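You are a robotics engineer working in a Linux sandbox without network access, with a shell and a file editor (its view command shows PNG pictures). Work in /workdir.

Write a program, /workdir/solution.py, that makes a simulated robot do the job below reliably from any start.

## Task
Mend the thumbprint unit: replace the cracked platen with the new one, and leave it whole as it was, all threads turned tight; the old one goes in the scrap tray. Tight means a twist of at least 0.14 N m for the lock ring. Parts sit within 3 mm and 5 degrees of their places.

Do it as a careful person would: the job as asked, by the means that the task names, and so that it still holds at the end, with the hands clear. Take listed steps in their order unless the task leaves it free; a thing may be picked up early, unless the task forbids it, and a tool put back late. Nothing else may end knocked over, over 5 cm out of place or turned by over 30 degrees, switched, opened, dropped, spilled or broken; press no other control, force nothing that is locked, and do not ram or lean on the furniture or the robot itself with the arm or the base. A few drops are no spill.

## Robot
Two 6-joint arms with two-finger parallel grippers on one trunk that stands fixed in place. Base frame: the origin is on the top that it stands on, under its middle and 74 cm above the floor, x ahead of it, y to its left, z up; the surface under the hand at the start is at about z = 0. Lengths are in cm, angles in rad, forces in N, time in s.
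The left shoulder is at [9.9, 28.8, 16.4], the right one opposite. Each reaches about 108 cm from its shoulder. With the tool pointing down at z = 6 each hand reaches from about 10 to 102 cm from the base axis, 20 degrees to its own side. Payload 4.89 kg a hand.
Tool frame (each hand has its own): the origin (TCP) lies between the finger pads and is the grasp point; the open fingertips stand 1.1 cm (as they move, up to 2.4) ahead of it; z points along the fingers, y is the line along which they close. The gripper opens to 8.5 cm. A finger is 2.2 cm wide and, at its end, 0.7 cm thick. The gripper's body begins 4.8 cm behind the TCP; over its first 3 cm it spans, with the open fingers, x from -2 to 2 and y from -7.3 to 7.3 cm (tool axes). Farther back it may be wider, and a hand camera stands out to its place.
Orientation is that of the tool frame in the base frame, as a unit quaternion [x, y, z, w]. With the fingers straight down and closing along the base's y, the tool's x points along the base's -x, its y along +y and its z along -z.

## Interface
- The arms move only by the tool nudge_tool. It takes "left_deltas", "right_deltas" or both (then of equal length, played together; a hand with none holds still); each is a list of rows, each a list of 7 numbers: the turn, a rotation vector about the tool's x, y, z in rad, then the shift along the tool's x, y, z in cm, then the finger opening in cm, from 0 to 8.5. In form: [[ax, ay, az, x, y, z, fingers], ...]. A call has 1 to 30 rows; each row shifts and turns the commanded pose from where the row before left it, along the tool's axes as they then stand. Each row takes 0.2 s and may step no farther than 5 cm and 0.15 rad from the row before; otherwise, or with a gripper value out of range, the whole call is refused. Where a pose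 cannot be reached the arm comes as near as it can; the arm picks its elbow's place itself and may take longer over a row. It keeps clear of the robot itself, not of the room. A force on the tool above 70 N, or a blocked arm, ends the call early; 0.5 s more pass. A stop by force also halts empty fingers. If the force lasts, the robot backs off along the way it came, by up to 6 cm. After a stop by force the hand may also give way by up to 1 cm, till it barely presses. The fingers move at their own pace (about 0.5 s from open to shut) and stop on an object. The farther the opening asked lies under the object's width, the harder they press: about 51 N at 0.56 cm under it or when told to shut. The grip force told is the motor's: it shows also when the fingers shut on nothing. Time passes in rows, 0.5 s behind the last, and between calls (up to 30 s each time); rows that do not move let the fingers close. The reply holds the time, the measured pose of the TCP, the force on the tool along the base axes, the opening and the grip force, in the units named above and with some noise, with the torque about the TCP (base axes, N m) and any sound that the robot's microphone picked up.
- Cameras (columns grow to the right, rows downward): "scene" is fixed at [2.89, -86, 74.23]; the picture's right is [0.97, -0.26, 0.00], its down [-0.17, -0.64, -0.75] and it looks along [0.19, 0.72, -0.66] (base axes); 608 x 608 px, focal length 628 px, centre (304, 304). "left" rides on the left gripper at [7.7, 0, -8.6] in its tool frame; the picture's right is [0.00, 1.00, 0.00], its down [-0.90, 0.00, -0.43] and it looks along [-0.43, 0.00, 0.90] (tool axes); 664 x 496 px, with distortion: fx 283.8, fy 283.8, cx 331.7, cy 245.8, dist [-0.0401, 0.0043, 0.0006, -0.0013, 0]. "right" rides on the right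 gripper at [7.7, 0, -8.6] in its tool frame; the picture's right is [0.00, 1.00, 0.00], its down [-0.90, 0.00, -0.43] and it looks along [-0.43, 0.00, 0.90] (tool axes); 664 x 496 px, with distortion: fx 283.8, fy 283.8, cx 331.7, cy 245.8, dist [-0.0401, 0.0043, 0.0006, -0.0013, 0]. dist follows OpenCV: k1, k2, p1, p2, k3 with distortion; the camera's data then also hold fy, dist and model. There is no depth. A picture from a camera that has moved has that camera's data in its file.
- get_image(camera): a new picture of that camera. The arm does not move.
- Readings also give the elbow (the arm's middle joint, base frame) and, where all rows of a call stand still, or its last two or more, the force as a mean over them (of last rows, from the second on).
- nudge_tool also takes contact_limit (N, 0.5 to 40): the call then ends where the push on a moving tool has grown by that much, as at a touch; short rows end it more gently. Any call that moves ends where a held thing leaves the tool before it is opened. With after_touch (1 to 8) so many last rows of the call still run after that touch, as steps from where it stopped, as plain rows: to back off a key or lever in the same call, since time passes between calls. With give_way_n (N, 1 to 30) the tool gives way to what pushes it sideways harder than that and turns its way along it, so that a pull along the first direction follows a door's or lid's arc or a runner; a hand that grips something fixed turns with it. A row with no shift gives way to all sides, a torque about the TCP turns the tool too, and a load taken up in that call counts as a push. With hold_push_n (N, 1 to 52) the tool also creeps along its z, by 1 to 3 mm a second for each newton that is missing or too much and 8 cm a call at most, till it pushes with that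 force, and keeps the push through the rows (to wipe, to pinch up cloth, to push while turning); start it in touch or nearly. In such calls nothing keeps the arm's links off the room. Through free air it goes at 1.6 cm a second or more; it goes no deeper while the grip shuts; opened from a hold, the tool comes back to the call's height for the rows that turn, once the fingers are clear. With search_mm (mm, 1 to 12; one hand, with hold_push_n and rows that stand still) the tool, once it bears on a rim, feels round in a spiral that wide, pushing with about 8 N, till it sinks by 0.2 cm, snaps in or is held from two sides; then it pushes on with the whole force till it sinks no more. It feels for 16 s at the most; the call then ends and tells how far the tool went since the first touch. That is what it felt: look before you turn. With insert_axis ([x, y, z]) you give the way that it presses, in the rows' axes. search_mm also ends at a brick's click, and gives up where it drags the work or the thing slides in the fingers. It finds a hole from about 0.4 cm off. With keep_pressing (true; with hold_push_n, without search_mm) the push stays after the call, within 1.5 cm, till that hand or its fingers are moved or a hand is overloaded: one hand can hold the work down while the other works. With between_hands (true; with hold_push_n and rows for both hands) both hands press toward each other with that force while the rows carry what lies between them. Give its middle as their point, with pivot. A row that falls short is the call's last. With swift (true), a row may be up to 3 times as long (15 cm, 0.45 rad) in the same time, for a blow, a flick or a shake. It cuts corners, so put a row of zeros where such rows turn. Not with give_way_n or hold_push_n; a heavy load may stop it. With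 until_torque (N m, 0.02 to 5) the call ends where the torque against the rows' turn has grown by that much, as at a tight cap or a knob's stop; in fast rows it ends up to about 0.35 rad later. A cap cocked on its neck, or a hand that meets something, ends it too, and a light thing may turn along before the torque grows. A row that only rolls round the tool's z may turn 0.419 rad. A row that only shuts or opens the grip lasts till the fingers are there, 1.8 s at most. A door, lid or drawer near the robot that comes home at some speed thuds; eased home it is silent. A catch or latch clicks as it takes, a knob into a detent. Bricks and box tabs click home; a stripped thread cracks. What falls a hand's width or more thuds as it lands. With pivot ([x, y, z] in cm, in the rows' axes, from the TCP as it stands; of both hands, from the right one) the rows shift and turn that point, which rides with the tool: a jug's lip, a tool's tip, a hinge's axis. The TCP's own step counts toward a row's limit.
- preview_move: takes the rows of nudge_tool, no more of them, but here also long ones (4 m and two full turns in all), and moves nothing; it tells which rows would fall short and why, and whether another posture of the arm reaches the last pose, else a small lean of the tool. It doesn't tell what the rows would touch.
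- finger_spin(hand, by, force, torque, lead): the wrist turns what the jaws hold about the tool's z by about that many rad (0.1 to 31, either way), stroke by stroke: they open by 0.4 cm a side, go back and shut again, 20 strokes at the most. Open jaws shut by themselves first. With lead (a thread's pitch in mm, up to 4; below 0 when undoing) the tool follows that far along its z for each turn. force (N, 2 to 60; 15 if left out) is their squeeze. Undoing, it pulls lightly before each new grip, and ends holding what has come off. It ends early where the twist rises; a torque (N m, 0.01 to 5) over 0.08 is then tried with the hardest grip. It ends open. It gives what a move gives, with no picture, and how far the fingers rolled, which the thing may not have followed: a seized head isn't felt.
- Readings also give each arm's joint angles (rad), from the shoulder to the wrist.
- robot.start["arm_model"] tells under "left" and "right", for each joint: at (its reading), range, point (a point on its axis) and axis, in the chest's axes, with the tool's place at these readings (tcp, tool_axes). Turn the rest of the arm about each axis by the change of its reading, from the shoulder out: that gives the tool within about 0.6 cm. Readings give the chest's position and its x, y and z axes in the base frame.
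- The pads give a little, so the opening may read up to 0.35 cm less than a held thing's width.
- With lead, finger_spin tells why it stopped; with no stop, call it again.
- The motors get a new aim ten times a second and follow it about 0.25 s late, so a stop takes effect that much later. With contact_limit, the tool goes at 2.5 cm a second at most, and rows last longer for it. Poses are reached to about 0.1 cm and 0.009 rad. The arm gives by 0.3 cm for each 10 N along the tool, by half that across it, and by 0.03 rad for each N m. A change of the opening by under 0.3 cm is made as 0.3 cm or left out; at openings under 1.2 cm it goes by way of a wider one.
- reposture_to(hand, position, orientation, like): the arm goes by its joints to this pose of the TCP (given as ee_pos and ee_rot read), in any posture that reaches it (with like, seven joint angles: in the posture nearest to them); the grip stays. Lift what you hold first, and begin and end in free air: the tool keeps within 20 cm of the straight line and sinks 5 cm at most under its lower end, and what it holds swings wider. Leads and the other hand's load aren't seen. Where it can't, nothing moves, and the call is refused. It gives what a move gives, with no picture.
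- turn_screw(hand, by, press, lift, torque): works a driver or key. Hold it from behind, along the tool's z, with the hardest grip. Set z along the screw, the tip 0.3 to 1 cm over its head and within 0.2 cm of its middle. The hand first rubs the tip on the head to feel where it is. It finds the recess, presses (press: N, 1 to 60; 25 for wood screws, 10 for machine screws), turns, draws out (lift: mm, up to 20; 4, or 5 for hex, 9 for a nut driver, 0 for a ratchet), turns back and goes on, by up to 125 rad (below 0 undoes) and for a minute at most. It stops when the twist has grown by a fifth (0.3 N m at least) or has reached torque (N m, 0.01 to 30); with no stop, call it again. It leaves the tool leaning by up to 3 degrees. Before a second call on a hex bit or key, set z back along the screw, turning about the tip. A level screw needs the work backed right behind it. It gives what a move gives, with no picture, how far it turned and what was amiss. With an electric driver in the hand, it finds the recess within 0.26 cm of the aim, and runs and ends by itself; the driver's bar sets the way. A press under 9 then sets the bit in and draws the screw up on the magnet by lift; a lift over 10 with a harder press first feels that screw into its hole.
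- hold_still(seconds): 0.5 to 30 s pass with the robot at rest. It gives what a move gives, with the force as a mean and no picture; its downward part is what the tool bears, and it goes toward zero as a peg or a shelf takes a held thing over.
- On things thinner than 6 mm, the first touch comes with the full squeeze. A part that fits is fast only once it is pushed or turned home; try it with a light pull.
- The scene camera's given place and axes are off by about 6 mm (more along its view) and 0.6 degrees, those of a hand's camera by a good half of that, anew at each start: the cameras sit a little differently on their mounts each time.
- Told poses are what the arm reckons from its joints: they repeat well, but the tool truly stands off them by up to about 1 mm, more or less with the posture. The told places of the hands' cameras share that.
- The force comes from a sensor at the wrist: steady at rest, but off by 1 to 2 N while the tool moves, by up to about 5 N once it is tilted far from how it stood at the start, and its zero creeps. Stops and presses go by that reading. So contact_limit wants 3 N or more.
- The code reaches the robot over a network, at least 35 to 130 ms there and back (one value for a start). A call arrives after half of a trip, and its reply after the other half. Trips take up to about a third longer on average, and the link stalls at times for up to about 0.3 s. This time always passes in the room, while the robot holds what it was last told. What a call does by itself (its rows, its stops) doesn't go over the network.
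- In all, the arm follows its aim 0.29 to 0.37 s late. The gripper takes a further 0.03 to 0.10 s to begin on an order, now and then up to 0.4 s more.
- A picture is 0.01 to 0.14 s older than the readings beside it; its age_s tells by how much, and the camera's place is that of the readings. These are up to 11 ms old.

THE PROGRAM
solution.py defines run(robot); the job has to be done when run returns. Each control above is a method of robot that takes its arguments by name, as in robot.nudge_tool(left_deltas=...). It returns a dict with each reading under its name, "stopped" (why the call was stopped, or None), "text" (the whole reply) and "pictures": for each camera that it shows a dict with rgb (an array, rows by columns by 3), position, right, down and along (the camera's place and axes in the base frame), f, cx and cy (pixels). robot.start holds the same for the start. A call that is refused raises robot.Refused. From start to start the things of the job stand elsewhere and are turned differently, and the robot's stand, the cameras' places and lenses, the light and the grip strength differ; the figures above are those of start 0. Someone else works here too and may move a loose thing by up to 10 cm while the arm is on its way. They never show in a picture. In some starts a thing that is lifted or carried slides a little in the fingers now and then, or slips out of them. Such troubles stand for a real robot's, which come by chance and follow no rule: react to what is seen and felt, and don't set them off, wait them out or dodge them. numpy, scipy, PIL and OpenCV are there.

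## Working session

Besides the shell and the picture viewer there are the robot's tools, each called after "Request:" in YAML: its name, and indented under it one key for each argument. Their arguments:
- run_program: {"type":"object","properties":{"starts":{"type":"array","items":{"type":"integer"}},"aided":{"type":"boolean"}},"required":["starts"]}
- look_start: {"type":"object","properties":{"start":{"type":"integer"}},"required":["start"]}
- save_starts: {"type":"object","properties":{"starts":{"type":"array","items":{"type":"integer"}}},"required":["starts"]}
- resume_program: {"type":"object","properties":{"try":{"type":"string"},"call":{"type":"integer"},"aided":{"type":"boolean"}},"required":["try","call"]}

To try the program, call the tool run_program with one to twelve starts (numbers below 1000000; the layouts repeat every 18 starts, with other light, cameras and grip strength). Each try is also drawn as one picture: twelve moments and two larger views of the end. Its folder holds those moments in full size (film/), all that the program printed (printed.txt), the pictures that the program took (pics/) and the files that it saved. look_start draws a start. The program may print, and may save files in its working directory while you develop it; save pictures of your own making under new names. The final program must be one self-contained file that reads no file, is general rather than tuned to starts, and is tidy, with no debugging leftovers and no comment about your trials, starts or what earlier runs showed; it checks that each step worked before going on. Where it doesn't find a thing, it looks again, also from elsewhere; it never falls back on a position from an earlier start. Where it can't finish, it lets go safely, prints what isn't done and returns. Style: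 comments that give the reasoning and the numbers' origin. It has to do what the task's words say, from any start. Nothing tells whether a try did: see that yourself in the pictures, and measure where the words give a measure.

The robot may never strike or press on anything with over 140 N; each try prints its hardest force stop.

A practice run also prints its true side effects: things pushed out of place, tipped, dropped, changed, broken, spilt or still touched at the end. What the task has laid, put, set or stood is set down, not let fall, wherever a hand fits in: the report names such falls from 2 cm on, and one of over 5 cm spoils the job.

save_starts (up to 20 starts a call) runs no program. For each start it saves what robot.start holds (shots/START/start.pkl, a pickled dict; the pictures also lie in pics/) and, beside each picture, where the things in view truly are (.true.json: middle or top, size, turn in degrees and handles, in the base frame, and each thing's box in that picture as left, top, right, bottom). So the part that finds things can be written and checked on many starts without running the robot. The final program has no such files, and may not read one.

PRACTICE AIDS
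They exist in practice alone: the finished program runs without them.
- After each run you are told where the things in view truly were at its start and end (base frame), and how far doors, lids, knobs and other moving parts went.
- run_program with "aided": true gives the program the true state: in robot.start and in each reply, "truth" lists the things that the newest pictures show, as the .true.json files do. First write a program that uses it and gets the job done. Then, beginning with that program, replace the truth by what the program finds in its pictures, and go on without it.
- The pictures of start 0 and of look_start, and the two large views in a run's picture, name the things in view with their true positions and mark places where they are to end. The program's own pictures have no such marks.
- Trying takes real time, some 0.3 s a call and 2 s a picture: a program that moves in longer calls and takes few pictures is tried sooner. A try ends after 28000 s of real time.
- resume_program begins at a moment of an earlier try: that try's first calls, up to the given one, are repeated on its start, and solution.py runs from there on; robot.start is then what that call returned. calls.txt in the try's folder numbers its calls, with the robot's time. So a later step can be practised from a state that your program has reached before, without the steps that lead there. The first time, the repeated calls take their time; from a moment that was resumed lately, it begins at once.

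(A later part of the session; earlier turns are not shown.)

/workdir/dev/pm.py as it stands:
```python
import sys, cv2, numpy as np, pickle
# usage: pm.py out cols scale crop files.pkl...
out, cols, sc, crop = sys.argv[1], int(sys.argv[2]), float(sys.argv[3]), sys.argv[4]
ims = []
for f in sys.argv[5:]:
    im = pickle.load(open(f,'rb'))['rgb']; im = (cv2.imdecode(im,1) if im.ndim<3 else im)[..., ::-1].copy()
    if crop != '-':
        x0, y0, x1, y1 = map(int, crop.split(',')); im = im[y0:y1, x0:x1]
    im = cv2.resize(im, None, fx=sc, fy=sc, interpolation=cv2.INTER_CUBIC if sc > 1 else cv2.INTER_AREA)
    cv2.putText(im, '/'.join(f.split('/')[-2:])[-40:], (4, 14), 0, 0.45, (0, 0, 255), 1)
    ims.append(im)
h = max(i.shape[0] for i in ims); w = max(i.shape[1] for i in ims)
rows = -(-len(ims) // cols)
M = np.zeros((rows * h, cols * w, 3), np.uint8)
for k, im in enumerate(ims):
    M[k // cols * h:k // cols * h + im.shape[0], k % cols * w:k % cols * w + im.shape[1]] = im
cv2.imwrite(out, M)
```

```bash
cd /workdir && python3 dev/pm.py /tmp/a.png 4 0.6 - $(ls runs/016_start7/v0{12,14,15,17,19,30,31,32,33,37,40,43}.pkl) && grep '  v0' runs/016_start7/log.txt | cut -c1-150 | sed -n 12,46p
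```

```text
  49.9 c34   v011 r [  9.8  -14.55  19.03] 1.73 unit9.9,-14.6,0.0/y-48 plat28.2,-4.9,0.0 ring9.9,-14.6,5.6 guid9.9,-14.6,5.0/y-48 old9.9,-14.6,5.5 tra
  52.9 c37   v012 r [  9.83 -14.61  13.02] 2.29 unit9.9,-14.6,0.0/y-48 plat28.2,-4.9,0.0 ring9.9,-14.6,5.6 guid9.9,-14.6,5.0/y-48 old9.9,-14.6,5.5 tra
  64.2 c46   v013 r [  9.84 -14.72   8.2 ] 2.3 unit9.9,-14.7,0.0/y-48 plat28.2,-4.9,0.0 ring9.9,-14.7,5.6 guid9.9,-14.7,5.0/y-48 old9.9,-14.7,5.5 tray
  71.8 c51   v014 r [ -6.95 -16.03   5.71] 2.3 unit9.9,-14.7,0.0/y-48 plat28.2,-4.9,0.0 ring9.9,-14.7,5.6 guid-6.9,-16.1,2.5/y-48 old9.9,-14.7,5.5 tra
  85.9 c58   v015 r [  9.83 -14.65  13.  ] -1.57 unit9.9,-14.7,0.0/y-48 plat28.2,-4.9,0.0 ring9.9,-14.7,5.6 guid-7.0,-16.0,0.0/y-48 old9.9,-14.7,5.5 t
  96.9 c67   v016 r [  9.84 -14.57   8.67] -1.58 unit9.9,-14.7,0.0/y-48 plat28.2,-4.9,0.0 ring9.9,-14.7,5.6 guid-7.0,-16.0,0.0/y-48 old9.9,-14.7,5.5 t
 114.3 c78   v017 r [  9.85 -14.61   8.77] -1.57 unit9.9,-14.7,0.0/y-48 plat28.2,-4.9,0.0 ring9.9,-14.7,5.7 guid-7.0,-16.0,0.0/y-48 old9.9,-14.7,5.5 t
 121.9 c85   v018 r [  9.86 -14.6    8.7 ] -1.57 unit9.9,-14.7,0.0/y-48 plat28.2,-4.9,0.0 ring9.9,-14.7,5.7 guid-7.0,-16.0,0.0/y-48 old9.9,-14.7,5.5 t
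 133.1 c90   v019 r [  9.92 -14.62   8.82] -1.57 unit9.9,-14.7,0.0/y-48 plat28.2,-4.9,0.0 ring9.9,-14.7,5.8 guid-7.0,-16.0,0.0/y-48 old9.9,-14.7,5.5 t
 140.7 c97   v020 r [  9.85 -14.63   8.91] -1.57 unit9.8,-14.7,0.0/y-48 plat28.2,-4.9,0.0 ring9.8,-14.7,5.8 guid-7.0,-16.0,0.0/y-48 old9.8,-14.7,5.5 t
 151.6 c102   v021 r [  9.86 -14.63   8.98] -1.57 unit9.8,-14.7,0.0/y-48 plat28.2,-4.9,0.0 seal9.8,-14.7,7.3 ring9.8,-14.7,5.9 guid-7.0,-16.0,0.0/y-48
 155.8 c106   v022 r [  9.86 -14.64   8.98] -1.57 unit9.8,-14.7,0.0/y-48 plat28.2,-4.9,0.0 seal9.8,-14.7,7.3 ring9.8,-14.7,5.9 guid-7.0,-16.0,0.0/y-48
 169.6 c113   v023 r [20.07 -1.99  5.48] 3.18 unit9.8,-14.7,0.0/y-48 plat28.2,-4.9,0.0 ring20.0,-2.0,2.4 guid-7.0,-16.0,0.0/y-48 old9.8,-14.7,5.5 tray
 178.7 c120   v024 r [  9.88 -14.66  12.93] 3.08 unit9.8,-14.7,0.0/y-48 plat28.2,-4.9,0.0 seal9.8,-14.7,7.3 ring19.9,-2.1,0.0 guid-7.0,-16.0,0.0/y-48 
 188.7 c129   v025 r [  9.94 -14.69   9.87] 3.08 unit9.8,-14.7,0.0/y-48 plat28.2,-4.9,0.0 seal9.8,-14.7,7.3 ring19.9,-2.1,0.0 guid-7.0,-16.0,0.0/y-48 
 198.1 c137   v026 r [  9.91 -14.66  14.36] 3.08 unit9.8,-14.7,0.0/y-48 plat28.2,-4.9,0.0 seal9.8,-14.7,11.8 ring19.9,-2.1,0.0 guid-7.0,-16.0,0.0/y-48
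 204.1 c140   v027 r [27.98  3.04 17.03] 1.56 unit9.8,-14.7,0.0/y-48 plat28.2,-4.9,0.0 seal28.0,4.6,13.6/t45 ring19.9,-2.1,0.0 guid-7.0,-16.0,0.0/y-48
 241.1 c163   v028 l [22.62 13.84 14.92] -1.57 unit9.8,-14.7,0.0/y-48 plat28.2,-4.9,0.0 seal28.0,-9.6,18.2 ring19.9,-2.1,0.0 guid-7.0,-16.0,0.0/y-48 o
 248.8 c168   v029 l [21.94 13.3  11.17] -1.57 unit9.8,-14.7,0.0/y-48 plat28.2,-4.9,0.0 seal28.0,-9.6,18.2 ring19.9,-2.1,0.0 guid-7.0,-16.0,0.0/y-48 o
 257.4 c173   v030 r [ 24.95 -12.12   5.07] 1.57 unit9.8,-14.7,0.0/y-48 plat28.2,-4.9,0.0 seal24.9,-12.0,2.5 ring19.9,-2.1,0.0 guid-7.0,-16.0,0.0/y-48
 266.1 c180   v031 r [29.01 -4.98 14.4 ] 1.57 unit9.8,-14.7,0.0/y-48 plat28.2,-4.9,0.0 seal25.0,-12.0,0.0 ring19.9,-2.1,0.0 guid-7.0,-16.0,0.0/y-48 ol
 267.8 c182   v032 r [28.18 -4.89  6.57] 1.57 unit9.8,-14.7,0.0/y-48 plat29.5,-14.7,0.0 seal25.0,-12.0,0.0 ring19.9,-2.1,0.0 guid-7.0,-16.0,0.0/y-48 o
 269.5 c185   v033 r [28.29 -4.96 14.43] 1.57 unit9.8,-14.7,0.0/y-48 plat29.5,-14.7,0.0 seal25.0,-12.0,0.0 ring19.9,-2.1,0.0 guid-7.0,-16.0,0.0/y-48 o
 274.3 c188   v034 r [ 29.49 -14.67  14.41] -0.39 unit9.8,-14.7,0.0/y-48 plat29.5,-14.7,0.0 seal25.0,-12.0,0.0 ring19.9,-2.1,0.0 guid-7.0,-16.0,0.0/y-
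 276.1 c190   v035 r [ 29.54 -14.82   6.68] -0.4 unit9.8,-14.7,0.0/y-48 plat29.5,-14.7,0.0 seal25.0,-12.0,0.0 ring19.9,-2.1,0.0 guid-7.0,-16.0,0.0/y-4
 287.3 c199   v036 r [ 29.53 -14.63   3.45] -0.39 unit9.8,-14.7,0.0/y-48 plat29.5,-14.7,0.0 seal25.0,-12.0,0.0 ring19.9,-2.1,0.0 guid-7.0,-16.0,0.0/y-
 290.9 c202   v037 r [ 10.09 -14.8   13.41] -0.39 unit9.8,-14.7,0.0/y-48 plat9.8,-14.7,9.6/t11 ring19.9,-2.1,0.0 guid-7.0,-16.0,0.0/y-48 old22.0,12.0,
 297.5 c208   v038 r [  9.9  -14.65  10.06] -0.4 unit9.8,-14.7,0.0/y-48 plat9.9,-14.7,6.6/t1 ring19.9,-2.1,0.0 guid-7.0,-16.0,0.0/y-48 old22.0,12.0,-0
 309.1 c217   v039 r [  9.84 -14.78  13.02] -0.4 unit9.8,-14.7,0.0/y-48 plat9.8,-14.7,5.5 ring19.9,-2.1,0.0 guid-7.0,-16.0,0.0/y-48 old22.0,12.0,-0.2/
 312.1 c220   v040 r [ 24.99 -11.91  13.48] -0.39 unit9.8,-14.7,0.0/y-48 plat9.8,-14.7,5.5 seal25.0,-12.0,0.0 ring19.9,-2.1,0.0 guid-7.0,-16.0,0.0/y-4
 314.1 c222   v041 r [ 25.   -12.05   4.28] -0.39 unit9.8,-14.7,0.0/y-48 plat9.8,-14.7,5.5 seal25.0,-12.0,0.0 ring19.9,-2.1,0.0 guid-7.0,-16.0,0.0/y-4
 323.7 c231   v042 r [ 25.   -11.97   2.54] -0.39 unit9.8,-14.7,0.0/y-48 plat9.8,-14.7,5.5 seal25.0,-12.0,0.0 ring19.9,-2.1,0.0 guid-7.0,-16.0,0.0/y-4
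 327.4 c234   v043 r [  9.76 -14.72  12.79] -0.39 unit9.8,-14.7,0.0/y-48 plat9.8,-14.7,5.5 seal9.8,-14.7,10.3 ring19.9,-2.1,0.0 guid-7.0,-16.0,0.0/y-4
 333.6 c240   v044 r [  9.79 -14.73  11.7 ] -0.4 unit9.8,-14.7,0.0/y-48 plat9.8,-14.7,5.5 seal9.8,-14.7,9.1 ring19.9,-2.1,0.0 guid-7.0,-16.0,0.0/y-48 
 362.0 c265   v045 r [  9.75 -14.74  13.02] -0.39 unit9.8,-14.7,0.0/y-48 plat9.8,-14.7,5.5 seal9.8,-14.7,7.4/t2 ring19.9,-2.1,0.0 guid-7.0,-16.0,0.0/y
```

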